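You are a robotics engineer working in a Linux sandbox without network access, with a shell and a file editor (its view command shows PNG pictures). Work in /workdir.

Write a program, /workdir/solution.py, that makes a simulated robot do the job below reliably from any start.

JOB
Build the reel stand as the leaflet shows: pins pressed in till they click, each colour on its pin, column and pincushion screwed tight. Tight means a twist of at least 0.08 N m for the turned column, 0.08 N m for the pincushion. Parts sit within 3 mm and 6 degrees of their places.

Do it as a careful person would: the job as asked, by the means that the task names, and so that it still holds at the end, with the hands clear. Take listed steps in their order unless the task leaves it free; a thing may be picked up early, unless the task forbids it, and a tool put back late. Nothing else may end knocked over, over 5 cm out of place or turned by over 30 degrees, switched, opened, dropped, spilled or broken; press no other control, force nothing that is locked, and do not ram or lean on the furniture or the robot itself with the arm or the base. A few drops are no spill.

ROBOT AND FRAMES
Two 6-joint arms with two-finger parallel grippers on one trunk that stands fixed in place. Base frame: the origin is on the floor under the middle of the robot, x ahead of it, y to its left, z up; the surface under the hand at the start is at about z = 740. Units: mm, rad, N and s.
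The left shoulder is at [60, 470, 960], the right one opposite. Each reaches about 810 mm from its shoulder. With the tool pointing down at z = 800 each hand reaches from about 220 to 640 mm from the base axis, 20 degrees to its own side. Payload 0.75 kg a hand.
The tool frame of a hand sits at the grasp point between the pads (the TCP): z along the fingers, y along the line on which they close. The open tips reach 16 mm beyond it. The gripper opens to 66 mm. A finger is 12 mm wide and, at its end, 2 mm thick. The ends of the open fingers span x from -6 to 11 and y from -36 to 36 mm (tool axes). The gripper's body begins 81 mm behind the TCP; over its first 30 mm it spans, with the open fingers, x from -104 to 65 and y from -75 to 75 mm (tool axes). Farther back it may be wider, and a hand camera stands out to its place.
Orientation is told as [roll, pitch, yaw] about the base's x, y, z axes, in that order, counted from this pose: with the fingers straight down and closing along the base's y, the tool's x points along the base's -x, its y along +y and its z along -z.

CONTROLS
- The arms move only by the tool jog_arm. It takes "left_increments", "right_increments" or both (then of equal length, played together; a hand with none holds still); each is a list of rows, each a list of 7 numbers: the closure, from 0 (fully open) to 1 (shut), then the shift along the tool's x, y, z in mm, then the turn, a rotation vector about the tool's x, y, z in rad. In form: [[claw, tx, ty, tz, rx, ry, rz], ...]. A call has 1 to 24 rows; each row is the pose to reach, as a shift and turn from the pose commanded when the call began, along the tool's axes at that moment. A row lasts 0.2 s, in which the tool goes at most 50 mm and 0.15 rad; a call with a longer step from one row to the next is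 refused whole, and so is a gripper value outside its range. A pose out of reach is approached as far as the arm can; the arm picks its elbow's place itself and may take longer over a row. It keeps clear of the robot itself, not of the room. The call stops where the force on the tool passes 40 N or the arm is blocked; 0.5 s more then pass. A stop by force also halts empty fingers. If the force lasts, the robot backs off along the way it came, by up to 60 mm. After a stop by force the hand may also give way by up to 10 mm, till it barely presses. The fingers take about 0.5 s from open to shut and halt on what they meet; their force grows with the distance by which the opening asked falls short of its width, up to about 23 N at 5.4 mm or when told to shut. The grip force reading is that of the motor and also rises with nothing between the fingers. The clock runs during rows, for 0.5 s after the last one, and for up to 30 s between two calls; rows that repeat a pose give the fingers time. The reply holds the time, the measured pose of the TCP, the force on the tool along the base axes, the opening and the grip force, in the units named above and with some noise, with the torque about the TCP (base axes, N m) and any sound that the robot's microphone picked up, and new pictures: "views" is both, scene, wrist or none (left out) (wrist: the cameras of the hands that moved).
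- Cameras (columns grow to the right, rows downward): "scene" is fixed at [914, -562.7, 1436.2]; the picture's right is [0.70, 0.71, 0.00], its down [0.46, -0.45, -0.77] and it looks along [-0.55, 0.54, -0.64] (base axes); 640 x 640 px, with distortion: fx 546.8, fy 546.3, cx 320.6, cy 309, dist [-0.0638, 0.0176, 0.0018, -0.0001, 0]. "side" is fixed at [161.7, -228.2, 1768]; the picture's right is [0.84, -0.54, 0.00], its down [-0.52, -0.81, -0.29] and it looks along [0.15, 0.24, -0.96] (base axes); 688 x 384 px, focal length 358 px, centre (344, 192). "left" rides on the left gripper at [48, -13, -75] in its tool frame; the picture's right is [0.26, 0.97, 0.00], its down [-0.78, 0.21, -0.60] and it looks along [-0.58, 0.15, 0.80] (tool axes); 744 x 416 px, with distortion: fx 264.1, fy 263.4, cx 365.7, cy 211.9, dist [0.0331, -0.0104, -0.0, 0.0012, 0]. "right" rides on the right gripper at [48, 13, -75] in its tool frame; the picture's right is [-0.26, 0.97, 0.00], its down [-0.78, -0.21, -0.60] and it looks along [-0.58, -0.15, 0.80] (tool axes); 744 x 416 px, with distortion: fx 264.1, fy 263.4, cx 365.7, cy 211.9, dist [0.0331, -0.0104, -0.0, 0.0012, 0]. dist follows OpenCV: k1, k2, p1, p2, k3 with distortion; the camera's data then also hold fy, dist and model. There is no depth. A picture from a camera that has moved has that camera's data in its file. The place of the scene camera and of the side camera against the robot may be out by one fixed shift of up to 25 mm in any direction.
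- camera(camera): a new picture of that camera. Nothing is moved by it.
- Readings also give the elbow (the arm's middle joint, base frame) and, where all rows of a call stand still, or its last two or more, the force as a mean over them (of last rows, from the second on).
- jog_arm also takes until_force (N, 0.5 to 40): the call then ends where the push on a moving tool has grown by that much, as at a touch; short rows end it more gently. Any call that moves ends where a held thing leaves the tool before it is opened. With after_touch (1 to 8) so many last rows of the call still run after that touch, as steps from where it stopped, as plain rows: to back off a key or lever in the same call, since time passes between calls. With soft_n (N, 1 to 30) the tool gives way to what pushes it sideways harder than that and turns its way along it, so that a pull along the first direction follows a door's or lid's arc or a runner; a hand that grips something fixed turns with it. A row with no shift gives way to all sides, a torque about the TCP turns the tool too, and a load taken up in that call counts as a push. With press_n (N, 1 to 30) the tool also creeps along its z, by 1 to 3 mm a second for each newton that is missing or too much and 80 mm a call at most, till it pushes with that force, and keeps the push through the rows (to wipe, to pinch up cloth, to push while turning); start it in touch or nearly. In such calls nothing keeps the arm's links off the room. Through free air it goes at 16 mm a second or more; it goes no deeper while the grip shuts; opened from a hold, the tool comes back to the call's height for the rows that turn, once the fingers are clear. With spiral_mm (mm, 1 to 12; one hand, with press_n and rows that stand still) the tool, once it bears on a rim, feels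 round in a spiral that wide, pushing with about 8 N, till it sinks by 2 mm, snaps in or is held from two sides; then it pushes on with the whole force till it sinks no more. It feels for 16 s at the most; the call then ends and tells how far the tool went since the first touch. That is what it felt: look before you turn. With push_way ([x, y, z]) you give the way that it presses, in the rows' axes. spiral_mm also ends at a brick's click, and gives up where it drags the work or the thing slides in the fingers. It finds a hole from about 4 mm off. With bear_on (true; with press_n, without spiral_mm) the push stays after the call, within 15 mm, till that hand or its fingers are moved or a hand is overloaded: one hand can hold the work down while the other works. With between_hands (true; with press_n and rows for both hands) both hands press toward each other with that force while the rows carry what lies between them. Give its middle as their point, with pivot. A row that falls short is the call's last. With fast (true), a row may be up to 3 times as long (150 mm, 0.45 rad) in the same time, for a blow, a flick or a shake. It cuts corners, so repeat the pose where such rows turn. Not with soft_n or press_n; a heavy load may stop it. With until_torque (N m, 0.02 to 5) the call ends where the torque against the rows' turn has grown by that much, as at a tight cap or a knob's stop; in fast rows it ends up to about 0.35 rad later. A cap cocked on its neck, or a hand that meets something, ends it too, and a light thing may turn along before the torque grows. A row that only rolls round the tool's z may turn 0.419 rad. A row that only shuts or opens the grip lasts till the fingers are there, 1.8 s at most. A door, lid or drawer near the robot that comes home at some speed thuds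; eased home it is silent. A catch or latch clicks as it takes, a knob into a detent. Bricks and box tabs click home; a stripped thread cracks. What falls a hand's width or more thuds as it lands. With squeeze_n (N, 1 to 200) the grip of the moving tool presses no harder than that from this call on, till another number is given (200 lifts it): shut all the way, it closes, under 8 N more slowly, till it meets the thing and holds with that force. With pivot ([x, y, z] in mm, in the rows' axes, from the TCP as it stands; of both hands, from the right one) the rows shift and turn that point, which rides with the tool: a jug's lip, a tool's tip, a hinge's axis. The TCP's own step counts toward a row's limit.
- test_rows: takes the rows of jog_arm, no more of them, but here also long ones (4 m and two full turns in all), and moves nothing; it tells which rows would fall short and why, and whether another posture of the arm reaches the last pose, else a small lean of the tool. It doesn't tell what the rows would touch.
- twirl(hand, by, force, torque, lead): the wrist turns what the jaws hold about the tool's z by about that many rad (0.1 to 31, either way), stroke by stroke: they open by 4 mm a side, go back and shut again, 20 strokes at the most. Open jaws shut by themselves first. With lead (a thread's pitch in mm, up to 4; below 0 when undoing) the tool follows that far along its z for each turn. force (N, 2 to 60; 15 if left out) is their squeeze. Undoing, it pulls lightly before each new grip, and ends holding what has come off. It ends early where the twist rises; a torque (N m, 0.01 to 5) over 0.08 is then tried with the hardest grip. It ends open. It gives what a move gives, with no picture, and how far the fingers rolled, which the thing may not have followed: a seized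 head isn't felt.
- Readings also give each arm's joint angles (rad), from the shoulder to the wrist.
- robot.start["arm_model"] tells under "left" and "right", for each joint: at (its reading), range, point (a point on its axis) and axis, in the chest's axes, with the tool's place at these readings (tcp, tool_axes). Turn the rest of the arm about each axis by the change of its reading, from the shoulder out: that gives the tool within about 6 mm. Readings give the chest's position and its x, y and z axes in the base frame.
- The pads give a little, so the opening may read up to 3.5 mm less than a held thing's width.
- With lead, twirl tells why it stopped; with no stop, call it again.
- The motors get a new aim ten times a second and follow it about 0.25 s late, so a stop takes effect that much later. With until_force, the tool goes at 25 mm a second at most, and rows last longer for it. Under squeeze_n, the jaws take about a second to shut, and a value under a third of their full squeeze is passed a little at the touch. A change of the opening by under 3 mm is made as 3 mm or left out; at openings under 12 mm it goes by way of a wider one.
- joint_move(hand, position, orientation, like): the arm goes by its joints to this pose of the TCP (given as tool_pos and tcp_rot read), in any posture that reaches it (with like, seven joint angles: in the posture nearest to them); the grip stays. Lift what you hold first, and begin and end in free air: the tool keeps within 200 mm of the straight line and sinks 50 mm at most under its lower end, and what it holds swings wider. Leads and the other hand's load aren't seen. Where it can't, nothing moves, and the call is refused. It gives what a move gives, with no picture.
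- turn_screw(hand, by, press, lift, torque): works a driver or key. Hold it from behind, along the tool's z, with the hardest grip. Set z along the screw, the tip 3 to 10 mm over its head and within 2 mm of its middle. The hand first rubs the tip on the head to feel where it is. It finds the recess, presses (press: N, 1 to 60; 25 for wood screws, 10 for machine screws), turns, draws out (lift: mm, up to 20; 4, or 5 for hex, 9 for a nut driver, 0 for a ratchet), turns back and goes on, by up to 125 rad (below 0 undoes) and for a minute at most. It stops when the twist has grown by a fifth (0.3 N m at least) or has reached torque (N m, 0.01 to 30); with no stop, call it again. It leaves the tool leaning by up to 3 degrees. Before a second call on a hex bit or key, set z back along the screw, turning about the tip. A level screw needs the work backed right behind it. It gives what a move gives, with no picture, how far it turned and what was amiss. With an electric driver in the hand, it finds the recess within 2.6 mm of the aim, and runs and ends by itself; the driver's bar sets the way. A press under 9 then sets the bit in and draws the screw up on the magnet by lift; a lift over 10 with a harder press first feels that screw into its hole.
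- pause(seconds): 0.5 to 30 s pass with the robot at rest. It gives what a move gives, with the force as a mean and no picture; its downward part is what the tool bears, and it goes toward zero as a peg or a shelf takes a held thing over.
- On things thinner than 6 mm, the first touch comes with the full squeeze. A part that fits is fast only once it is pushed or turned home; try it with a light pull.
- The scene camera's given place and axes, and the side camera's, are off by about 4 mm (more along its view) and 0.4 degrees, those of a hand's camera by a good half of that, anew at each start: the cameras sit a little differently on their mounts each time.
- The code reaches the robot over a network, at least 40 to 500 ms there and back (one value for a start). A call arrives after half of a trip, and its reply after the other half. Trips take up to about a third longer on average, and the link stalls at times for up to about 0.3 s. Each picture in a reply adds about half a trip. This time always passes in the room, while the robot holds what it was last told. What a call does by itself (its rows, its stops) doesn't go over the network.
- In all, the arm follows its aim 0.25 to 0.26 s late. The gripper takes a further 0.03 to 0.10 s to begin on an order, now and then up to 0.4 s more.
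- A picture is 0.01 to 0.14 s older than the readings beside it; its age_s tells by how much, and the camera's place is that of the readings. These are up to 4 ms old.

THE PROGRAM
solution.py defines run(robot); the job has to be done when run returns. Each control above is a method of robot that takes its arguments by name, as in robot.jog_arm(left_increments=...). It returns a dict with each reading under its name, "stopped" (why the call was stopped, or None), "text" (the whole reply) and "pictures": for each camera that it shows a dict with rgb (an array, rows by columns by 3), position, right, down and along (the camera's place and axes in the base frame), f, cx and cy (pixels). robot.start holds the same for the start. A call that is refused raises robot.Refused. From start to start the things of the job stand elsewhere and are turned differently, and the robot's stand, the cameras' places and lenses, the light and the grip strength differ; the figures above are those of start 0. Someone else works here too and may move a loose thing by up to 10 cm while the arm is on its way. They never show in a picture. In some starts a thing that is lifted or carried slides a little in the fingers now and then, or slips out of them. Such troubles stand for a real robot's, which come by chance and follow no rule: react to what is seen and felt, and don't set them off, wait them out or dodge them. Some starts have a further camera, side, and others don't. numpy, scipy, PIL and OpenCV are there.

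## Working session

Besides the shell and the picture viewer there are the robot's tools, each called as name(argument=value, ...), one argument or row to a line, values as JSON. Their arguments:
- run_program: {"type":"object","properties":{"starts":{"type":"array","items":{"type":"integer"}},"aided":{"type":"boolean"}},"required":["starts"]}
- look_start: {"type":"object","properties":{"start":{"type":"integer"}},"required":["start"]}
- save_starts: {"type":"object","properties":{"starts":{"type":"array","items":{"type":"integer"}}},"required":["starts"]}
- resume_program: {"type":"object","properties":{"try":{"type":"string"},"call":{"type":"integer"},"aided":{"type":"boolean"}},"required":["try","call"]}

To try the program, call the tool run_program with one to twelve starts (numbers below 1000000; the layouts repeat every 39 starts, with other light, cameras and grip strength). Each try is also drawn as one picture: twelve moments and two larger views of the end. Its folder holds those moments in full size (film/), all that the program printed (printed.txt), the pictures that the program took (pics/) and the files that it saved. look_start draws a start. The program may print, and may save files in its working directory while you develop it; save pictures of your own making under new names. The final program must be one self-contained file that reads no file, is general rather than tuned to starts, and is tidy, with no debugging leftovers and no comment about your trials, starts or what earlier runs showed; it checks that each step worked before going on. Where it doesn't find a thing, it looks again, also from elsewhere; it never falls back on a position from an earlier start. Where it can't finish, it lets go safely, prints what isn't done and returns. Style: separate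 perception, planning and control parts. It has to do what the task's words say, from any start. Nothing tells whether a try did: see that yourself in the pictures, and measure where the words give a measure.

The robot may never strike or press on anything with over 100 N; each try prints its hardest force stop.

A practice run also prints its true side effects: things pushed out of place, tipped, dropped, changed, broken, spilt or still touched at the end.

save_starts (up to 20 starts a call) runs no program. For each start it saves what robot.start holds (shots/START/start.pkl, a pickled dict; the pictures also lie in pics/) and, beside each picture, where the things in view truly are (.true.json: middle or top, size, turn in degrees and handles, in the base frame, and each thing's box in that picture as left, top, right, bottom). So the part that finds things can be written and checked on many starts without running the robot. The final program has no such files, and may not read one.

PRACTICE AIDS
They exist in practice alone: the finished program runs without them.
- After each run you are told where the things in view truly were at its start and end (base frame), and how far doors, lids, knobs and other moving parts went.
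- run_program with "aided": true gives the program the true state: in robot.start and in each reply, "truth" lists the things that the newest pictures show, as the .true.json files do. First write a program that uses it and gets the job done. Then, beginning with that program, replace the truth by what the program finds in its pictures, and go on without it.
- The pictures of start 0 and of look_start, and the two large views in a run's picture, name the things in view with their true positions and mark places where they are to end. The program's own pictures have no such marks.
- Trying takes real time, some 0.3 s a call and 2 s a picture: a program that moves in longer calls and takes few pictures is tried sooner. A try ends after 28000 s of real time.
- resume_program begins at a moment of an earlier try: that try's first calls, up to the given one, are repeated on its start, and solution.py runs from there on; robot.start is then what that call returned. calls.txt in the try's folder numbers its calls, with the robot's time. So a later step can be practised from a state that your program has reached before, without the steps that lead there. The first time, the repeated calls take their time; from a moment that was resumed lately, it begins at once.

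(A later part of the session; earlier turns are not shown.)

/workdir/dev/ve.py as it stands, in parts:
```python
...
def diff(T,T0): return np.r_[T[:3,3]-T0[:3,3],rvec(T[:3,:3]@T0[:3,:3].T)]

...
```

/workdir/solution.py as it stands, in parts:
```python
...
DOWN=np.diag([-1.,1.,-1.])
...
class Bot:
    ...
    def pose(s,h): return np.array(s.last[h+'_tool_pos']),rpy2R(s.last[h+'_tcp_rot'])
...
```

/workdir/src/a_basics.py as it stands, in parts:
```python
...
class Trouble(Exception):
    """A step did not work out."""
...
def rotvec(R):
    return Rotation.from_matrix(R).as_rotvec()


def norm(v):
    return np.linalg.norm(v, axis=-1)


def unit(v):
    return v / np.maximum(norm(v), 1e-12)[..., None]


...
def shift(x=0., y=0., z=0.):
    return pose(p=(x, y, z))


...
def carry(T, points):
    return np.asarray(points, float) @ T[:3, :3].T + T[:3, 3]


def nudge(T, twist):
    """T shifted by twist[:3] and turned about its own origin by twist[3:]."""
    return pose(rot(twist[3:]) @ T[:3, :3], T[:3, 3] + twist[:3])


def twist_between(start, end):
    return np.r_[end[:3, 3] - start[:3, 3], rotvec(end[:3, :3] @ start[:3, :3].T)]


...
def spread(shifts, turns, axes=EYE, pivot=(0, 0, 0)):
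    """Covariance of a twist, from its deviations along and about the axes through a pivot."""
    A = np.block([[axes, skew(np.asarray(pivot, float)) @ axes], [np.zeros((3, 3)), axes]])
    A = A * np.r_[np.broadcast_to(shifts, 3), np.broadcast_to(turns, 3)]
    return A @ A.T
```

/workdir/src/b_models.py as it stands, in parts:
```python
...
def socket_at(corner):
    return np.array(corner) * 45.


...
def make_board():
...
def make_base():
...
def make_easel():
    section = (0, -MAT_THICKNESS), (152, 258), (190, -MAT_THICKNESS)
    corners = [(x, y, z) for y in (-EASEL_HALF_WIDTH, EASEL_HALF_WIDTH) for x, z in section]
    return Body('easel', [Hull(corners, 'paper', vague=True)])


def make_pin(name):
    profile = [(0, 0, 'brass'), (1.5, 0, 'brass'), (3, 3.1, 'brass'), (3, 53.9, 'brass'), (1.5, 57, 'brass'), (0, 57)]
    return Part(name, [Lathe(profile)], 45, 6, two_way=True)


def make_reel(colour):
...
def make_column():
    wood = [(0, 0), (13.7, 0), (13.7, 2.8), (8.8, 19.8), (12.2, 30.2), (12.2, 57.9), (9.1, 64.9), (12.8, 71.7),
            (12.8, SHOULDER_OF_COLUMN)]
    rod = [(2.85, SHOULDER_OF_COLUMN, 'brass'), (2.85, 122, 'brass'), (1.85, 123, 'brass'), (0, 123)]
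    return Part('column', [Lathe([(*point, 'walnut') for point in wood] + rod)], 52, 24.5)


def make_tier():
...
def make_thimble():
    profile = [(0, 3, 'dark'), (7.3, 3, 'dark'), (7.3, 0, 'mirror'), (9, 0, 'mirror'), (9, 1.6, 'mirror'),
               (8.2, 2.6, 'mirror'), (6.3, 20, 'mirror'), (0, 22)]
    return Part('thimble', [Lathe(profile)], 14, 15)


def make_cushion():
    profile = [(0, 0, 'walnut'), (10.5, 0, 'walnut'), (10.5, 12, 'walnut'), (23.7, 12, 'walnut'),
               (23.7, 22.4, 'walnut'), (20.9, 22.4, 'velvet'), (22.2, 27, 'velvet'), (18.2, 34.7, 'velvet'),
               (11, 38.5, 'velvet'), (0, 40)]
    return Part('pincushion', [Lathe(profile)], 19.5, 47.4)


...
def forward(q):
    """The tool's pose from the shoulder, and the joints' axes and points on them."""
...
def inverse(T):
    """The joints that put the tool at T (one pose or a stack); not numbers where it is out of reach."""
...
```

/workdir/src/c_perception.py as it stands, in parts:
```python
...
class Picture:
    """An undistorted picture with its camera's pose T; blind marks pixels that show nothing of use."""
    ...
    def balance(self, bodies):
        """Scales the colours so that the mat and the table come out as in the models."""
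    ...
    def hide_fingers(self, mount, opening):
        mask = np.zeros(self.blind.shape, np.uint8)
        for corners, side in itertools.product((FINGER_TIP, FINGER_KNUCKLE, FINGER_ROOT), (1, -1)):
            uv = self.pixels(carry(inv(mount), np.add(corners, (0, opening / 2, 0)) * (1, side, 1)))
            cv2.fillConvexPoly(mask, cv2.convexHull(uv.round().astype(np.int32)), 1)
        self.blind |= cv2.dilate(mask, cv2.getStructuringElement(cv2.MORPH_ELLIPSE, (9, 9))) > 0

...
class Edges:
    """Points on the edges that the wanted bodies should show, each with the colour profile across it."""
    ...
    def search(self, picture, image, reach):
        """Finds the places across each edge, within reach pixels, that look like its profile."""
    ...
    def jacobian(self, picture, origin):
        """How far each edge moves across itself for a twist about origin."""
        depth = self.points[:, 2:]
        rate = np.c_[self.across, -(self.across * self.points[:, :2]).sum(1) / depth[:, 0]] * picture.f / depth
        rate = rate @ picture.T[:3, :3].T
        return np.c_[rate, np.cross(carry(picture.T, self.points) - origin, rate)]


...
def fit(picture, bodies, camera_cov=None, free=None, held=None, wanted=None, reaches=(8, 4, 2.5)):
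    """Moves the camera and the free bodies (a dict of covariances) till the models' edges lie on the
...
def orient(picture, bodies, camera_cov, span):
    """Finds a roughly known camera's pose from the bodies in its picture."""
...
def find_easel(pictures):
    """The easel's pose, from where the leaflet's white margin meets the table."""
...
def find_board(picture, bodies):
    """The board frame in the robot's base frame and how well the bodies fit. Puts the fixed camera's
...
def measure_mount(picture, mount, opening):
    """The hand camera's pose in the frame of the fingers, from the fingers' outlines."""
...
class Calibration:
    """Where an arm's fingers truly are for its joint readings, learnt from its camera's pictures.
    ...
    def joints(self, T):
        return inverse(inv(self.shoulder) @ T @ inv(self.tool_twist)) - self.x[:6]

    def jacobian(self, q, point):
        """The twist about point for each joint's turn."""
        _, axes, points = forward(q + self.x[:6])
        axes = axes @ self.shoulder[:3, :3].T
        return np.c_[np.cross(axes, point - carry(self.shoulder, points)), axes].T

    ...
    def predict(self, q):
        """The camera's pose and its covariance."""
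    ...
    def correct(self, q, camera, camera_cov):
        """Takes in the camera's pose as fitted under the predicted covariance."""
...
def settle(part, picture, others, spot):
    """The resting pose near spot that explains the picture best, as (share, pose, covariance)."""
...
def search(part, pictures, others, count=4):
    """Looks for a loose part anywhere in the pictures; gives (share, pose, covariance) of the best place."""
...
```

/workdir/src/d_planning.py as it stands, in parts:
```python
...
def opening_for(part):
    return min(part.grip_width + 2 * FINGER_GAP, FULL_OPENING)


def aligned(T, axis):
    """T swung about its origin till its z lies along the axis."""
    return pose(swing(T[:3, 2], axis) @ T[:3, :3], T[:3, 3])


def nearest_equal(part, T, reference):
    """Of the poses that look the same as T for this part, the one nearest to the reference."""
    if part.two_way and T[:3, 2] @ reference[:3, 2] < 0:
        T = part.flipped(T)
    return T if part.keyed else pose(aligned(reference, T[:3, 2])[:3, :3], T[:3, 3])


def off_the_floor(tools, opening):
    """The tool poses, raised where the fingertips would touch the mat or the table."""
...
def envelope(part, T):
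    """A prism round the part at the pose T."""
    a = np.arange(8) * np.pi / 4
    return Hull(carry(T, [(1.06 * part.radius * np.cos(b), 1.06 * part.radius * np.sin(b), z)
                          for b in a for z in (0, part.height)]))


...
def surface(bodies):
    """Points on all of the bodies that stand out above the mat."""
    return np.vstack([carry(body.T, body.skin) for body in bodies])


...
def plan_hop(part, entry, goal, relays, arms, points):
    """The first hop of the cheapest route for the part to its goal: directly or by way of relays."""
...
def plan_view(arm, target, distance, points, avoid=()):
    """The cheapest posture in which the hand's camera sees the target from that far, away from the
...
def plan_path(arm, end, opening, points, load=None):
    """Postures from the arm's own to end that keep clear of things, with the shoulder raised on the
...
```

```bash
cd /workdir; cat >> src/c_perception.py <<'E'


class Scene:
    """All that is known of the things on the table."""
    BASE_PLAY = spread((.7, .7, .05), (.0005, .0005, .006))

    def __init__(self):
        self.board, self.base, self.easel = make_board(), make_base(), make_easel()
        self.pins = [make_pin(f'pin {k + 1}') for k in range(len(HOLDERS))]
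        self.reels = {colour: make_reel(colour) for colour in (*LARGE_REELS, *SMALL_REELS)}
        self.column, self.tier, self.thimble, self.cushion = make_column(), make_tier(), make_thimble(), make_cushion()
        self.parts = [*self.pins, self.tier, self.cushion, self.column, *self.reels.values(), self.thimble]

    def known(self, *but):
        bodies = [self.board, self.base, self.easel, *self.parts]
        return [body for body in bodies if body.T is not None and body not in but]

    def see(self, arm, free=None):
        """Takes in the hand's newest picture: corrects the arm's calibration, the base and the free
        parts (a dict of covariances). Gives the picture and the fit."""
        picture, calibration, free = Picture(arm.reply['pictures'][arm.name]), arm.calibration, free or {}
        picture.hide_fingers(calibration.mount, arm.opening)
        picture.T, cov = calibration.predict(arm.q)
        if arm.load:
            picture.hide_fingers(calibration.mount, arm.opening + 3)
            arm.load.T = arm.tool @ arm.in_hand
        landmarks, doubt = [self.board, self.base], np.sqrt(np.trace(cov[3:, 3:]))
        if doubt > .035:
            orient(picture, landmarks, cov, min(2 * doubt, .2))
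        picture.balance(self.known())
        result = fit(picture, self.known(), cov, {self.base: self.BASE_PLAY, **free}, arm.load, landmarks + list(free))
        if result.quality > .3:
            calibration.correct(arm.q, picture.T, result.camera_cov)
        for part in free:
            part.cov = result.covs[part]
        if arm.load:
            arm.in_hand = inv(arm.tool) @ arm.load.T
        return picture, result
E
cat > src/e_control.py <<'E'
# ====================================================================================== CONTROL

STIFFNESS = 1000 * np.array([60, 250, 200, 45, 75, 7])      # of the joints, N mm to the radian
ROWS_A_CALL, TURN_A_ROW = 24, .11


def eased(count):
    """Shares of a way, row by row, that begin and end gently."""
    steps = np.minimum(np.minimum(np.arange(count), np.arange(count)[::-1]) / 2 + .4, 1)
    return np.cumsum(steps) / steps.sum()


class Arm:
    """Moves one arm so that its soft joints come to rest where they are wanted."""

    def __init__(self, robot, name, board):
        self.robot, self.name, self.side, start = robot, name, 1 if name == 'right' else -1, robot.start
        chest = pose(np.transpose(start['chest axes']), start['chest position'])
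        self.shoulder = chest @ shift(*start['arm_model'][name]['point'][1])
        self.calibration = Calibration(inv(board) @ self.shoulder, self.side)
        self.command, self.claw, self.load, self.in_hand = None, 0., None, None
        self.learnt = np.zeros((2, 6))
        self._read(start)

    def _read(self, reply):
        R = Rotation.from_euler('xyz', reply[self.name + '_tcp_rot']).as_matrix() @ DOWN
        self.reply, self.opening = reply, reply[self.name + '_opening']
        self.reading = inv(self.shoulder) @ pose(R, reply[self.name + '_tool_pos'])
        rough = np.delete(reply[self.name + '_joint angles'], 2) * (self.side, 1, 1, self.side, 1, self.side)
        fine = inverse(self.reading)
        self.q = np.where(np.abs(fine - rough) < .002, fine, rough)

    @property
    def tool(self):
        return self.calibration.tool(self.q)

    def lag(self, q, way):
        """How far each joint rests beyond its aim after moving up (1), down (-1) or not at all (0)."""
        reach = norm(forward(q)[0][:2, 3]) / 1000
        sag, friction = [0, .04 * reach, .008, 0, .003, 0], [.0045, .028 * reach, .004, .0015, .003, .005]
        return sag - way * friction + ((1 - way) * self.learnt[0] + (1 + way) * self.learnt[1]) / 2

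    def set_posture(self, q):
        """Goes to q by the robot's own planning, which also tells what pose is commanded."""
        self.command = forward(q - self.lag(q, np.zeros(6)))[0]
        T = self.shoulder @ self.command
        self._read(self.robot.joint_move(hand=self.name, position=T[:3, 3].tolist(),
                                         orientation=Rotation.from_matrix(T[:3, :3] @ DOWN).as_euler('xyz').tolist()))

    def send(self, aims, claws=None, look=False, **options):
        """Plays the joint aims, a row each. Gives what stopped them, if anything did."""
        claws = [self.claw] * len(aims) if claws is None else claws
        self.aim, self.claw = aims[-1], claws[-1]
        for first in range(0, len(aims), ROWS_A_CALL):
            poses = [forward(aim)[0] for aim in aims[first:first + ROWS_A_CALL]]
            steps = [inv(self.command) @ T for T in poses]
            rows = [np.r_[claw, T[:3, 3], rotvec(T[:3, :3])].tolist() for claw, T in zip(claws[first:], steps)]
            views = 'wrist' if look and first + ROWS_A_CALL >= len(aims) else 'none'
            self._read(self.robot.jog_arm(**{self.name + '_increments': rows}, views=views, **options))
            self.command = poses[-1]
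            if self.reply['stopped']:
                self.command, self.aim = self.reading, self.q
                return self.reply['stopped']
        return None

    def follow(self, path, look=False, free=True):
        """Moves through the postures of path. In free air it learns how the joints lag."""
        path = np.vstack([self.q, path])
        ways = np.sign(np.diff(path, axis=0)) * (np.abs(np.diff(path, axis=0)) > 1e-4)
        ways[:, np.ptp(path, axis=0) < 4e-4] = 0
        for way, before in zip(ways[1:], ways):
            way[way == 0] = before[way == 0]
        aims = [q - self.lag(q, way) for q, way in zip([*path, path[-1]], [ways[0], *ways, ways[-1]])]
        stop = self.send(aims, look=look)
        if stop:
            raise Trouble(f'the {self.name} arm was stopped: {stop}')
        if free:
            self.learnt += .6 * np.clip(self.q - path[-1], -.006, .006) * [ways[-1] < 0, ways[-1] > 0]

    def travel(self, corners, look=False):
        """Moves briskly through the given postures."""
        corners = [self.q, *corners]
        dense = np.vstack([np.linspace(p, q, 12) for p, q in zip(corners, corners[1:])])
        poses = [forward(q)[0] for q in dense]
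        twists = np.array([twist_between(a, b) for a, b in zip(poses, poses[1:])])
        rows = np.r_[0, np.cumsum(np.maximum(norm(twists[:, :3]) / 28, norm(twists[:, 3:]) / TURN_A_ROW) + 1e-9)]
        at = eased(int(rows[-1]) + 3) * rows[-1]
        self.follow(np.transpose([np.interp(at, rows, joint) for joint in dense.T]), look)

    def glide(self, tool, look=False, free=True, pace=10.):
        """Moves the tool in a straight line to this pose, by about pace mm a row."""
        start = self.tool
        twist = twist_between(start, tool)
        count = int(max(norm(twist[:3]) / pace, norm(twist[3:]) / .06)) + 2
        path = self.calibration.joints(np.array([nudge(start, share * twist) for share in eased(count)]))
        if not np.isfinite(path).all() or np.abs(np.diff(np.vstack([self.q, path]), axis=0)).max() > .6:
            raise Trouble(f'the {self.name} arm cannot reach there')
        self.follow(path, look, free)

    def hold(self, opening=None, look=False, push=np.zeros(3), **options):
        """Stays in its posture while the fingers go to this opening and the pads push with this force."""
        torques = self.calibration.jacobian(self.q, carry(self.tool, PAD))[:3].T @ push
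        aim = self.q - self.lag(self.q, np.zeros(6)) + torques / STIFFNESS
        claw = self.claw if opening is None else 1 - opening / FULL_OPENING
        return self.send([aim] * 3, [self.claw, claw, claw], look, **options)
E
cat > src/f_job.py <<'E'
# ====================================================================================== THE JOB

PIN_SEAT = 16.


class Builder:
    """Does the leaflet's steps and checks each of them."""

    def __init__(self, robot):
        self.robot, self.scene = robot, Scene()
        self.overview = Picture(robot.start['pictures']['scene'])
        board, _ = find_board(self.overview, self.scene.known())
        self.arms = [Arm(robot, name, board) for name in ('left', 'right')]
        self.busy, self.entries = None, {}

    # ----- moving about

    def obstacles(self, *but):
        return surface(self.scene.known(*but))

    @staticmethod
    def parked(arm):
        return inverse(pose(DOWN, (260, 40 * arm.side, 40)))

    def travel(self, arm, q, opening=None, look=True):
        """Takes the arm to a posture, once the other one is out of the way."""
        if self.busy not in (None, arm):
            self.travel(self.busy, self.parked(self.busy), look=False)
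        self.busy = arm
        if not np.isfinite(q).all():
            raise Trouble(f'the {arm.name} arm cannot reach there')
        load = arm.load and envelope(arm.load, arm.in_hand)
        corners = plan_path(arm, q, max(arm.opening, opening or 0), self.obstacles(arm.load), load)
        if opening:
            arm.claw = 1 - opening / FULL_OPENING
        arm.travel(corners, look)

    def view(self, arm, target, distance=250., avoid=()):
        cost, q = plan_view(arm, np.array(target, float), distance, self.obstacles(), avoid)
        if q is None:
            return None
        self.travel(arm, q, FULL_OPENING)
        return self.scene.see(arm)[0]

    # ----- finding the parts

    def survey(self):
        scene, pictures = self.scene, []
        for arm in self.arms:
            arm.calibration.mount, _ = measure_mount(Picture(self.robot.start['pictures'][arm.name]),
                                                     arm.calibration.mount, arm.opening)
            arm.set_posture(self.parked(arm))
        for arm in self.arms:
            for x, y, distance in ((-40, 60, 290), (-130, 130, 250), (-130, 310, 250), (20, 260, 270)):
                pictures.append(self.view(arm, (x, -arm.side * y, 0), distance))
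        self.pictures = [picture for picture in pictures if picture] + [self.overview]
        scene.easel.T = find_easel(self.pictures)
        for pin, holder in zip(scene.pins, HOLDERS):
            pin.T, pin.cov, self.entries[pin] = shift(*holder), spread((.3, .3, .1), (.02, .02, .01)), HOLDER_TOP
        self.find_parts()

    def find_parts(self):
        for part in self.scene.parts:
            if part.T is None:
                share, part.T, part.cov = search(part, self.pictures, self.scene.known(part))

    # ----- picking and placing

    def pick(self, part, hop):
        arm, scene, opening = hop.arm, self.scene, opening_for(part)
        grip = inv(hop.seen_at) @ hop.pick
        self.travel(arm, arm.calibration.joints(hop.pick @ shift(z=-BACK_OFF)), opening)
        if part in self.entries:
            scene.see(arm, {part: part.cov})
        else:
            picture, _ = scene.see(arm)
            share, part.T, part.cov = settle(part, picture, scene.known(part), part.middle * (1, 1, 0))
        for _ in range(3):
            tool = off_the_floor(nearest_equal(part, part.T, hop.seen_at) @ grip, opening)
            if (np.abs(carry(inv(arm.tool) @ tool, PAD) - PAD) < (1.5, 1., 1.5)).all():
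                break
            arm.glide(tool, look=True)
            scene.see(arm, {part: part.cov + spread(.3, .005)})
        arm.hold(0.)
        if not part.grip_width - 7 < arm.opening < part.grip_width + 3:
            raise Trouble(f'the fingers missed the {part.name}')
        held = inv(arm.tool) @ nearest_equal(part, part.T, hop.seen_at)
        middle = carry(held, UP * part.grip_height) * (1, 0, 1)
        arm.load = part
        arm.in_hand = pose(aligned(held, unit(held[:3, 2] * (1, 0, 1)))[:3, :3], middle) @ shift(z=-part.grip_height)
        arm.glide(shift(z=self.entries.pop(part, 0) + HEADROOM) @ arm.tool, free=False, pace=6)

    def tool_for(self, arm, T):
        """The tool pose, nearest to the present one, that has the load at T."""
        return nearest_equal(arm.load, T, arm.tool @ arm.in_hand) @ inv(arm.in_hand)

    def see_load(self, arm, free=None):
        slip = spread((1, .3, 1), (.02, .06, .02), arm.tool[:3, :3], carry(arm.tool, PAD) - (arm.tool @ arm.in_hand)[:3, 3])
        return self.scene.see(arm, {arm.load: slip, **(free or {})})

    def miss(self, arm, T):
        """How far the load's underside is from that of the pose T."""
        return (arm.tool @ arm.in_hand)[:3, 3] - T[:3, 3]

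    def line_up(self, arm, hop, seat, free=None):
        """Brings the load to just over its place; seat() gives that place as it is now believed."""
        part, entry = arm.load, hop.place.entry
        over = nearest_equal(part, seat(), hop.put @ arm.in_hand)
        self.travel(arm, arm.calibration.joints(shift(z=entry + HEADROOM) @ over @ inv(arm.in_hand)))
        self.see_load(arm, free)
        arm.glide(self.tool_for(arm, shift(z=entry + 4) @ seat()), look=True, pace=5)
        self.see_load(arm, free)
        for height in (2.5, 2, 1.5, 1.5):
            if norm(self.miss(arm, seat())[:2]) < .45:
                break
            arm.glide(self.tool_for(arm, shift(z=entry + height) @ seat()))

    def lower(self, arm, T, pace=4.):
        arm.glide(self.tool_for(arm, T), free=False, pace=pace)
        return self.miss(arm, T)[2]

    def let_go(self, arm):
        part = arm.load
        part.T, arm.load = arm.tool @ arm.in_hand, None
        arm.hold(opening_for(part))
        arm.glide(arm.tool @ shift(z=-BACK_OFF), look=True)
E
cat > dev/hook.py <<'E'


# ---- development hook
import pickle, os, sys, time, traceback
np.set_printoptions(precision=2, suppress=True, linewidth=200)
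_LOG = open('dev.log', 'w')
def say(*a):
    print(*a, file=_LOG, flush=True)
class Proxy:
    def __init__(s, robot, n=0):
        s.r, s.start, s.Refused, s.n, s.truth = robot, robot.start, robot.Refused, n, {}
        s.out = open('calls.pkl', 'wb'); s.note(robot.start)
    def note(s, r):
        s.last = r
        if r.get('truth'):
            t = r['truth']; s.things = t['things'] if isinstance(t, dict) else t
    def __getattr__(s, name):
        def call(**k):
            r = getattr(s.r, name)(**k); s.n += 1; s.note(r)
            pickle.dump((s.n, name, k, {a: b for a, b in r.items() if a != 'pictures'}), s.out); s.out.flush()
            odd = [l for l in r['text'].split('\n') if not l.startswith(('time', 'left_', 'right_', 'chest', 'left j', 'right j'))]
            if r.get('stopped') or odd: say(f'#{s.n} {name}', r.get('stopped'), odd)
            return r
        return call
    def __reduce__(s): return (type(None), ())
PROXY = None
def overlay(picture, bodies):
    im = cv2.resize(np.clip(picture.rgb * 1.25, 0, 255).astype(np.uint8)[..., ::-1], None, fx=2, fy=2, interpolation=cv2.INTER_CUBIC)
    for u, v in Edges(picture, bodies).uv: cv2.circle(im, (int((2 * u + .5) * 16), int((2 * v + .5) * 16)), 14, (0, 255, 0), -1, cv2.LINE_AA, 4)
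    return im
def snap(scene): return {b.name: (b.T, b.cov) for b in [scene.base, scene.easel] + scene.parts}
_see = Scene.see
def see(self, arm, free=None, **k):
    os.makedirs('see', exist_ok=True); t0 = time.process_time()
    pickle.dump(dict(poses=snap(self), cal=arm.calibration.__dict__, q=arm.q, opening=arm.opening, name=arm.name, load=arm.load and arm.load.name,
                     in_hand=arm.in_hand, free={p.name: c for p, c in (free or {}).items()},
                     shot={a: b for a, b in arm.reply['pictures'][arm.name].items() if a != 'rgb'}), open(f'see/{PROXY.n:04d}.pkl', 'wb'))
    tool, held, before = arm.tool, arm.in_hand, {p: p.T for p in free or {}}
    picture, r = _see(self, arm, free, **k)
    o = f'#{PROXY.n} see {arm.name[0]} q{r.quality:.2f} n{sum(r.counts.values()):.0f} tool{twist_between(tool, arm.tool)[:3].round(1)} base{self.base.T[:2, 3]} {self.base.T[1, 0]:.3f}'
    for p in free or {}:
        d = twist_between(held, arm.in_hand) if p is arm.load else twist_between(before[p], p.T)
        o += f' | {p.name} q{r.qualities[p]:.2f} n{r.counts[p]:.0f} d{d[:3].round(1)} {np.degrees(d[3:]).round(1)}'
    say(o, f'{time.process_time() - t0:.1f}s')
    cv2.imwrite(f'see/{PROXY.n:04d}.jpg', overlay(picture, self.known()), [cv2.IMWRITE_JPEG_QUALITY, 80])
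    return picture, r
Scene.see = see
_follow = Arm.follow
_MOVES = open('moves.pkl', 'wb')
def follow(self, path, look=False, free=True, **k):
    q0, learnt = self.q, self.learnt.copy()
    _follow(self, path, look, free, **k)
    pickle.dump(dict(n=PROXY.n, name=self.name, q0=q0, path=np.array(path), aim=self.aim, q=self.q, free=free, learnt=learnt, load=self.load and self.load.name), _MOVES); _MOVES.flush()
    say(f'#{PROXY.n} t{self.reply["time"]:.0f} move {self.name[0]} rows{len(path)} err{(self.tool - self.calibration.tool(path[-1]))[:3, 3].round(1)} mrad{((self.q - path[-1]) * 1e3).round(1)} open{self.opening}')
Arm.follow = follow
def checkpoint(b, tag):
    os.makedirs('state', exist_ok=True)
    d = dict(poses=snap(b.scene), entries={p.name: e for p, e in b.entries.items()}, busy=b.busy and b.busy.name, n=PROXY.n,
             arms=[{**{k: v for k, v in a.__dict__.items() if k not in ('robot', 'calibration', 'load', 'reply')}, 'cal': a.calibration.__dict__, 'load': a.load and a.load.name} for a in b.arms])
    pickle.dump(d, open(f'state/{tag}.pkl', 'wb')); say(f'CHECKPOINT {tag} call {PROXY.n}')
def restore(path):
    d = pickle.load(open(path, 'rb')); b = Builder.__new__(Builder); b.robot, b.scene = PROXY, Scene(); PROXY.n = d['n']
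    by = {x.name: x for x in [b.scene.base, b.scene.easel] + b.scene.parts}
    for n, (T, cov) in d['poses'].items(): by[n].T, by[n].cov = T, cov
    b.entries, b.arms = {by[n]: e for n, e in d['entries'].items()}, []
    for a in d['arms']:
        arm = Arm.__new__(Arm); arm.calibration = Calibration.__new__(Calibration); arm.calibration.__dict__ = a.pop('cal')
        arm.__dict__.update(a); arm.load, arm.robot, arm.reply = by.get(arm.load), PROXY, PROXY.start; b.arms.append(arm)
    b.busy = {a.name: a for a in b.arms}.get(d['busy'])
    return b
_run = globals().get('run')
def run(robot):
    global PROXY
    PROXY = Proxy(robot)
    try: (globals().get('experiment') or _run)(PROXY)
    except Exception: say(traceback.format_exc()); print(traceback.format_exc()[-600:])
    say('cpu', time.process_time())
E
cat > build.sh <<'E'
#!/bin/bash
# build.sh [dev files...]: joins the parts into solution.py
cd /workdir
python - "$@" <<'P'
import sys,glob
s='\n\n'.join(open(f).read() for f in sorted(glob.glob('src/[a-z]_*.py')))
for f in sys.argv[1:]: s+='\n\n'+open(f).read()
open('solution.py','w').write(s)
P
python -c "import ast;ast.parse(open('/workdir/solution.py').read())" && wc -l solution.py
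E
chmod +x build.sh
cat > dev/x1.py <<'E'
def experiment(robot):
    b = Builder(robot); b.survey(); sc = b.scene
    pickle.dump([p.__dict__ for p in b.pictures], open('survey.pkl', 'wb'))
    for p in sc.parts: say(p.name, None if p.T is None else (p.middle.round(1), p.T[:3, 2]))
    checkpoint(b, 'survey')
    for pin, colour in ((sc.pins[0], 'red'), (sc.pins[1], 'green')):
        seat = lambda: sc.base.T @ shift(*socket_at(LARGE_REELS[colour]), PIN_SEAT)
        hop = plan_hop(pin, HOLDER_TOP, Place(seat(), BOSS_TOP - PIN_SEAT), [], b.arms, b.obstacles(pin))
        arm = hop.arm; say('hop', arm.name, hop.cost, np.degrees(np.arcsin(-hop.put[2, 0])))
        b.pick(pin, hop); b.line_up(arm, hop, seat)
        checkpoint(b, 'over_' + colour)
        def tell(tag): say(tag, 'miss', b.miss(arm, seat()), 'F', arm.reply.get(arm.name + '_mean force'), 'open', arm.opening, arm.reply[arm.name + '_grasp_force'])
        tell('lined')
        for h in (5, 2, 0):
            b.lower(arm, shift(z=h) @ seat()); tell(f'h{h}')
        for F in (6, 10, 14, 18, 22, 26):
            stop = arm.hold(push=-UP * F, look=F in (10, 26)); tell(f'F{F}')
            if F in (10, 26): b.see_load(arm); tell('seen')
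            if stop or 'click' in arm.reply['text']: break
        arm.hold(look=True); b.see_load(arm); tell('eased')
        b.let_go(arm); sc.see(arm, {pin: spread(1, .03)}); say('pin', (inv(seat()) @ pin.T)[:3, 2:].T)
    checkpoint(b, 'pins')
E
./build.sh dev/hook.py dev/x1.py
```

```text
1513 solution.py
```

run_program(
  starts=[12,0],
  aided=true,
)

```text
start 12: the program ran to its end; ended at 144 s after 58 calls; force stops 0; side effects: rs pin2 is still touched; picture: runs/010_start12/film.png
truly, at the start (base frame, mm): large reel middle [436.0, 181.0, 767.0], turned -174.0 degrees; large reel middle [388.0, 322.0, 767.0], turned 78.0 degrees; large reel middle [286.0, 353.0, 764.0], turned 64.0 degrees; large reel middle [272.0, 247.0, 767.0], turned 90.0 degrees; small reel middle [399.0, -350.0, 760.0], turned -165.0 degrees; small reel middle [387.0, -286.0, 760.0], turned -78.0 degrees; small reel middle [282.0, 63.0, 760.0], turned 109.0 degrees; upper tier middle [544.0, -348.0, 765.0], turned -78.0 degrees; silver thimble middle [269.0, 117.0, 757.0], turned -88.0 degrees; reel pin middle [493.0, 275.0, 774.0], turned -90.0 degrees; reel pin middle [493.0, 220.0, 774.0], turned -90.0 degrees; reel pin middle [493.0, 165.0, 774.0], turned -90.0 degrees; reel pin middle [493.0, 110.0, 774.0], turned -90.0 degrees; turned column middle [498.0, -180.0, 807.0], turned -90.0 degrees; pincushion middle [335.0, 128.0, 766.0], turned -175.0 degrees; stand parts board middle [398.0, -40.0, 749.0], turned -90.0 degrees
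truly, at the end (base frame, mm): large reel middle [436.0, 181.0, 767.0], turned -174.0 degrees; large reel middle [388.0, 322.0, 767.0], turned 78.0 degrees; large reel middle [286.0, 353.0, 764.0], turned 64.0 degrees; large reel middle [272.0, 247.0, 767.0], turned 90.0 degrees; small reel middle [399.0, -350.0, 760.0], turned -165.0 degrees; small reel middle [387.0, -286.0, 760.0], turned -78.0 degrees; small reel middle [282.0, 63.0, 760.0], turned 109.0 degrees; upper tier middle [544.0, -348.0, 765.0], turned -78.0 degrees; silver thimble middle [269.0, 117.0, 757.0], turned -88.0 degrees; reel pin middle [493.0, 275.0, 774.0], turned -90.0 degrees; reel pin middle [493.0, 220.0, 774.0], turned -90.0 degrees; reel pin middle [485.0, 8.0, 791.0], turned -152.0 degrees; reel pin middle [404.0, -7.0, 794.0], turned -116.0 degrees; turned column middle [498.0, -180.0, 807.0], turned -90.0 degrees; pincushion middle [335.0, 128.0, 766.0], turned -175.0 degrees; stand foot middle [443.0, -39.0, 760.0], turned -90.0 degrees
^^^^^^^^^^^^^^^^^^^^^
  File "solution.py", line 1236, in send
    self._read(self.robot.jog_arm(**{self.name + '_increments': rows}, views=views, **options))
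               ~~~~~~~~~~~~~~~~~~^^^^^^^^^^^^^^^^^^^^^^^^^^^^^^^^^^^^^^^^^^^^^^^^^^^^^^^^^^^^^
  File "solution.py", line 1431, in call
    r = getattr(s.r, name)(**k); s.n += 1; s.note(r)
           ~~~~~~~~~~~~^^
Refused: row 1 steps farther than a row can; nothing moved

start 0: the program ran to its end; ended at 160 s after 56 calls; force stops 0; side effects: none; picture: runs/010_start0/film.png
truly, at the start (base frame, mm): large reel middle [309.0, 161.0, 767.0], turned 120.0 degrees; large reel middle [301.0, 302.0, 765.0], turned -172.0 degrees; large reel middle [395.0, 175.0, 767.0], turned 174.0 degrees; large reel middle [507.0, 265.0, 767.0], turned 70.0 degrees; small reel middle [306.0, -334.0, 760.0], turned -174.0 degrees; small reel middle [438.0, -345.0, 760.0], turned 123.0 degrees; small reel middle [324.0, -229.0, 760.0], turned 71.0 degrees; upper tier middle [326.0, -454.0, 765.0], turned -4.0 degrees; silver thimble middle [506.0, -259.0, 757.0], turned 94.0 degrees; reel pin middle [543.0, 225.0, 774.0], turned -90.0 degrees; reel pin middle [543.0, 170.0, 774.0], turned -90.0 degrees; reel pin middle [543.0, 115.0, 774.0], turned -90.0 degrees; reel pin middle [543.0, 60.0, 774.0], turned -90.0 degrees; turned column middle [548.0, -230.0, 807.0], turned -90.0 degrees; pincushion middle [344.0, -21.0, 766.0], turned 93.0 degrees; stand parts board middle [448.0, -90.0, 749.0], turned -90.0 degrees
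truly, at the end (base frame, mm): large reel middle [309.0, 161.0, 767.0], turned 120.0 degrees; large reel middle [301.0, 302.0, 765.0], turned -172.0 degrees; large reel middle [395.0, 175.0, 767.0], turned 174.0 degrees; large reel middle [507.0, 265.0, 767.0], turned 70.0 degrees; small reel middle [306.0, -334.0, 760.0], turned -174.0 degrees; small reel middle [438.0, -345.0, 760.0], turned 123.0 degrees; small reel middle [324.0, -229.0, 760.0], turned 71.0 degrees; upper tier middle [326.0, -454.0, 765.0], turned -4.0 degrees; silver thimble middle [506.0, -259.0, 757.0], turned 94.0 degrees; reel pin middle [543.0, 225.0, 774.0], turned -90.0 degrees; reel pin middle [543.0, 170.0, 774.0], turned -90.0 degrees; reel pin middle [538.0, -45.0, 792.0], turned -107.0 degrees; reel pin middle [450.0, -46.0, 792.0], turned -158.0 degrees; turned column middle [548.0, -230.0, 807.0], turned -90.0 degrees; pincushion middle [344.0, -21.0, 766.0], turned 93.0 degrees; stand foot middle [493.0, -90.0, 760.0], turned -90.0 degrees
```

```bash
cd /workdir; cut -c1-210 runs/010_start0/dev.log | sed -n '9,200p'
```

```text
#7 t24 move l rows13 err[-1.5 -0.4 -0. ] mrad[-3.9 -4.6  4.1  2.   0.8  1.7] open66.0
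#8 t28 move r rows12 err[ 1.3  1.2 -1.7] mrad[-0.4  7.4 -4.8  0.3 -2.8  0.6] open66.0
#8 see r q0.89 n581 tool[-9.9 22.7 -0.6] base[0.23 0.1 ] -0.000 0.6s
#9 t31 move r rows8 err[2.7 1.3 0.7] mrad[-3.2  0.8 -4.4 -1.5 -5.  -6.5] open66.0
#9 see r q0.87 n486 tool[-0.5  0.2  1. ] base[0.57 0.45] -0.000 0.1s
#10 t36 move r rows16 err[-0.4  1.1 -2.1] mrad[ 2.3  0.9  1.5  4.3 -8.4 -2.4] open66.0
#10 see r q0.61 n72 tool[-1.  -0.7  0.5] base[0.57 0.45] -0.000 0.0s
#11 t41 move r rows16 err[-1.   0.  -0.9] mrad[ 3.2  2.   1.1 -4.2  2.   9.8] open66.0
#11 see r q0.77 n75 tool[ 0.6  0.6 -0.3] base[0.57 0.45] -0.000 0.0s
pin 1 (array([ 50. , 150. ,  28.5]), array([0., 0., 1.]))
pin 2 (array([ 50. , 205. ,  28.5]), array([0., 0., 1.]))
pin 3 (array([ 50. , 260. ,  28.5]), array([0., 0., 1.]))
pin 4 (array([ 50. , 315. ,  28.5]), array([0., 0., 1.]))
upper tier (array([-167. , -363.6,   19.5]), array([-0.  , -0.01,  1.  ]))
pincushion (array([-149.3,   68.9,   20. ]), array([-0., -0.,  1.]))
column (array([203.2,  97.3,  55.5]), array([-0., -0.,  1.]))
red reel (array([-184.1,  251. ,   20.7]), array([-0.,  0.,  1.]))
yellow reel (array([-197.3,  397.8,   15. ]), array([0., 0., 1.]))
green reel (array([ 14.5, 355.5,  21. ]), array([-0.,  0.,  1.]))
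blue reel (array([-98.2, 264.9,  21. ]), array([ 0., -0.,  1.]))
pink reel (array([-187. , -243.7,   14. ]), array([-0., -0.,  1.]))
purple reel (array([ -54.7, -255. ,   14. ]), array([-0., -0.,  1.]))
orange reel (array([-169. , -138.9,   13.9]), array([-0.,  0.,  1.]))
thimble (array([234.6, 391. ,   3. ]), array([-0.36, -0.93, -0.  ]))
CHECKPOINT survey call 11
hop left 2.4585555360012012 24.998066858166894
#12 t61 move r rows8 err[-0.8 -2.3  0.6] mrad[-5.4 -7.3  4.5 -3.8 -1.7  0.5] open66.0
#13 t66 move l rows19 err[-0.3  2.  -2.6] mrad[ 3.3  1.5  5.  -5.  -0.8  6.9] open20.2
#13 see l q0.79 n410 tool[ 0.1  0.3 -0.4] base[ 0.16 -0.14] -0.002 | pin 1 q0.89 n52 d[ 0.  0. -0.] [-0. -0.  0.] 0.1s
#14 t69 move l rows6 err[-0.9  0.1 -0.7] mrad[-0.7  0.7 -0.1 -0.6  3.3 -0.5] open20.2
#14 see l q0.76 n305 tool[ 0.4  0.4 -0.2] base[-0.23 -0.18] -0.004 | pin 1 q0.81 n64 d[ 0.1 -0.1 -0. ] [ 0.1  0.1 -0. ] 0.1s
#16 t74 move l rows6 err[ 1.4 -0.2  2.6] mrad[ 0.  -2.5 -2.8  5.2 -0.2 -8.1] open4.8
#17 t77 move l rows9 err[-0.9 -1.   0.8] mrad[-1.1  1.1 -4.9 -3.5  4.7  5.7] open4.8
#17 see l q0.79 n470 tool[-0.4 -0.4  0.6] base[ 0.31 -0.51] 0.003 | pin 1 q0.47 n47 d[-0.6 -0.1  0.6] [ 0.2 -1.2 -0.1] 0.1s
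#18 t80 move l rows4 err[-1.   0.8 -0.6] mrad[-0.2 -2.7  6.5 -1.6 -0.6 -1.9] open4.8
#18 see l q0.79 n464 tool[ 0.1  0.  -0.3] base[ 0.35 -0.57] 0.002 | pin 1 q0.37 n49 d[ 2.5  0.1 -0.6] [-0.2  3.1  0.1] 0.1s
#19 t82 move l rows2 err[2.1 1.9 1. ] mrad[ 3.  -1.3 -1.8  7.   4.8 -6.7] open4.8
#20 t83 move l rows2 err[ 1.6  2.1 -0.8] mrad[ 4.3 -2.5  8.3 -2.6 -6.8  1.9] open4.8
#21 t85 move l rows2 err[ 2.  0. -1.] mrad[ 3.6  6.3 -8.5 -4.6  2.   0.6] open4.8
#22 t87 move l rows2 err[ 0.8 -0.9  1.3] mrad[-0.2 -0.5 -2.1  1.3 -3.2 -1.4] open4.8
CHECKPOINT over_red call 22
lined miss [ 1.01 -1.12 12.06] F None open 4.8 23.4
#23 t89 move l rows3 err[1.1 0.2 4.4] mrad[ 0.8 -7.7  1.2  3.5  0.9 -2.2] open4.8
h5 miss [ 1.4  -0.01  9.44] F None open 4.8 22.8
#24 t91 move l rows3 err[ 1.1 -0.7  7.3] mrad[ -0.4 -11.4  -0.9   4.8   3.1  -1.7] open4.8
h2 miss [ 1.54 -1.    9.34] F None open 4.8 22.9
#25 t93 move l rows4 err[ 2.1 -2.1  8.5] mrad[  1.  -11.   -2.7  -2.5  -3.6   0.8] open4.8
h0 miss [ 2.57 -2.95  8.51] F None open 4.8 22.7
F6 miss [ 3.   -3.5   9.31] F [-0.11, 0.66, 4.46] open 4.8 23.5
F10 miss [ 2.35 -2.92  8.93] F [1.4, -0.88, 8.24] open 4.8 23.4
#27 see l q0.82 n471 tool[ 0.1 -0.   0.4] base[ 0.34 -0.6 ] 0.003 | pin 1 q0.66 n53 d[ 3.1  0.  -1.8] [-0.   4.9 -0. ] 0.1s
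seen miss [0.77 0.24 9.59] F [1.4, -0.88, 8.24] open 4.8 23.4
F14 miss [0.7  1.69 9.98] F [-0.15, 0.47, 13.17] open 4.8 23.2
F18 miss [-5.8  11.52 -3.92] F [-0.1, 0.4, 12.69] open 4.8 22.7
#30 jog_arm stopped in row 3 (left hand): the held thing left the tool; the commanded pose is now the measured one ['stopped in row 3 (left hand): the held thing left the tool; the commanded pose is now the mea
F22 miss [-18.03  27.35 -35.33] F [1.97, -2.05, 8.44] open 0.0 16.5
#31 see l q0.90 n205 tool[-0.3  0.2 -0.5] base[ 0.49 -1.22] 0.004 | pin 1 q0.00 n5 d[-0.  0. -0.] [-0. -0.  0.] 0.1s
eased miss [-16.01  26.83 -30.94] F [0.11, 0.23, -2.12] open 0.0 16.9
#33 t108 move l rows6 err[ 3.4 -2.7 15.7] mrad[  1.5 -22.6  -5.1   0.7  -0.3   4.3] open20.0
#33 see l q0.78 n498 tool[-0.1  0.1  0.2] base[ 0.26 -0.68] 0.001 | pin 1 q0.03 n37 d[0.6 0.  0.3] [0.4 0.8 0.1] 0.1s
pin [[  0.1   -0.17   0.98]
 [-15.23  26.26 -30.66]]
hop left 3.3880182566196417 35.004167609993246
#34 t112 move l rows9 err[ 4.2 -1.4 11.3] mrad[  3.3 -13.3  -9.5  -8.7   4.3  -0.7] open20.0
#34 see l q0.94 n288 tool[-0.3 -0.2  0.1] base[-0.08 -0.99] 0.001 | pin 2 q0.94 n49 d[ 0.1  0.  -0. ] [0. 0. 0.] 0.1s
#35 t115 move l rows7 err[ 4.1 -4.4 13.7] mrad[ -1.2 -15.2 -13.   -6.2   5.6   4.4] open20.0
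#35 see l q0.97 n279 tool[-0.2 -0.1 -0.5] base[-0.26 -1.11] 0.000 | pin 2 q0.94 n62 d[ 0.  -0.1 -0. ] [ 0.1  0.  -0. ] 0.1s
#36 t118 move l rows3 err[ 1.7 -1.7  7.8] mrad[ -1.  -13.1   1.4  -5.1  -3.7   3.2] open20.0
#36 see l q0.97 n252 tool[0.  0.1 0.4] base[-0.12 -1.39] -0.001 | pin 2 q0.95 n62 d[ 0.1 -0.2 -0.1] [ 0.1  0.  -0. ] 0.1s
#37 t120 move l rows2 err[ 2.1 -1.1  8.6] mrad[  0.1 -13.1  -3.5   3.1   3.4  -5.4] open20.0
#37 see l q0.97 n250 tool[ 0.1 -0.  -0. ] base[-0.17 -1.44] -0.002 | pin 2 q0.95 n62 d[ 0.1 -0.2 -0.2] [ 0.2  0.  -0. ] 0.1s
#39 t124 move l rows6 err[ 1.9 -2.5  9.5] mrad[ -2.4 -13.9  -2.9  -0.7  -2.9   1.8] open4.8
#40 t128 move l rows10 err[-1.1 -4.6  7.6] mrad[ -7.5   0.6 -21.9   9.4  10.2  -2.6] open4.8
#40 see l q0.89 n274 tool[ 0.6 -0.9  1.3] base[-0.12 -0.51] 0.001 | pin 2 q0.80 n59 d[ 2.1 -0.6 -0.5] [ 0.6  2.  -0.4] 0.1s
#41 t131 move l rows6 err[ 1.3 -3.1 14.4] mrad[ -3.1 -11.  -20.8   7.1  17.   -4.5] open4.8
#41 see l q0.91 n285 tool[-0.5  0.6 -1.4] base[-0.09 -0.35] 0.000 | pin 2 q0.88 n58 d[-0.1  0.1  0.8] [ 0.  -0.3  0. ] 0.1s
#42 t133 move l rows3 err[-0.3  1.   1.4] mrad[-0.3 -8.  11.6  5.  -4.2 -4.3] open4.8
#43 t135 move l rows2 err[ 0.7 -0.1  3.2] mrad[ 0.4 -6.5  4.6  1.7 -5.   0.6] open4.8
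#44 t137 move l rows2 err[ 2.  -1.9  4.4] mrad[  0.3   0.8 -11.    0.   -2.7  -1.5] open4.8
#45 t138 move l rows2 err[ 1.5 -1.7  9.1] mrad[-0.1 -8.2 -9.7  0.3  5.3 -1.4] open4.8
CHECKPOINT over_green call 45
lined miss [ 2.07 -2.31 19.84] F None open 4.8 23.4
#46 t141 move l rows5 err[ 0.1  0.6 -1.2] mrad[ -0.1  -3.4  12.4   5.8 -12.7  -3.3] open4.8
h5 miss [0.46 0.59 3.83] F None open 4.8 22.9
#47 t143 move l rows2 err[-0.3 -0.   1.6] mrad[-0.3 -4.5  4.3 -0.1 -1.3 -3.5] open4.8
h2 miss [-0.34 -0.21  3.56] F None open 4.8 22.5
#48 t144 move l rows2 err[ 0.2 -0.8  2.4] mrad[ 0.3 -2.6 -1.1 -4.2 -1.2  2. ] open4.8
h0 miss [ 0.31 -1.17  2.37] F None open 4.8 22.7
F6 miss [-1.29  0.61 -0.43] F [1.39, -1.41, 0.96] open 4.8 22.9
F10 miss [-2.05  1.84 -0.93] F [0.37, -0.31, 7.73] open 4.8 23.3
#50 see l q0.84 n399 tool[-0.1  0.4  0.2] base[-0.04 -0.27] 0.000 | pin 2 q0.69 n38 d[-2.7  0.3  0.9] [-0.  -1.9  0.2] 0.1s
seen miss [-0.23  0.27  0.17] F [0.37, -0.31, 7.73] open 4.8 23.3
F14 miss [-1.9   2.24 -1.54] F [1.1, -1.66, 11.46] open 4.8 22.9
F18 miss [-3.01  3.96 -3.71] F [2.56, -2.95, 12.77] open 4.8 22.8
#53 jog_arm stopped in row 3 (left hand): the held thing left the tool; the commanded pose is now the measured one ['stopped in row 3 (left hand): the held thing left the tool; the commanded pose is now the mea
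F22 miss [-21.4   23.42 -45.7 ] F [3.62, -4.11, 9.56] open 0.0 18.3
#54 see l q0.65 n281 tool[ 0.4 -0.4 -0.5] base[0.09 0.02] 0.002 | pin 2 q0.00 n0 d[ 0. -0. -0.] [ 0. -0. -0.] 0.1s
eased miss [-19.46  21.14 -45.08] F [3.59, -4.53, -1.25] open 0.0 17.9
#56 t159 move l rows6 err[1.2 0.5 6.8] mrad[  1.3 -13.8   6.2   2.9  -1.5  -5. ] open20.0
#56 see l q0.74 n404 tool[ 0.1 -0.5  0.6] base[-0.08 -0.52] -0.000 | pin 2 q0.12 n25 d[-0.4  0.5 -0.6] [-1.3 -1.   0. ] 0.1s
pin [[  0.04  -0.05   1.  ]
 [-19.77  22.28 -45.69]]
CHECKPOINT pins call 56
cpu 22.26094896
```

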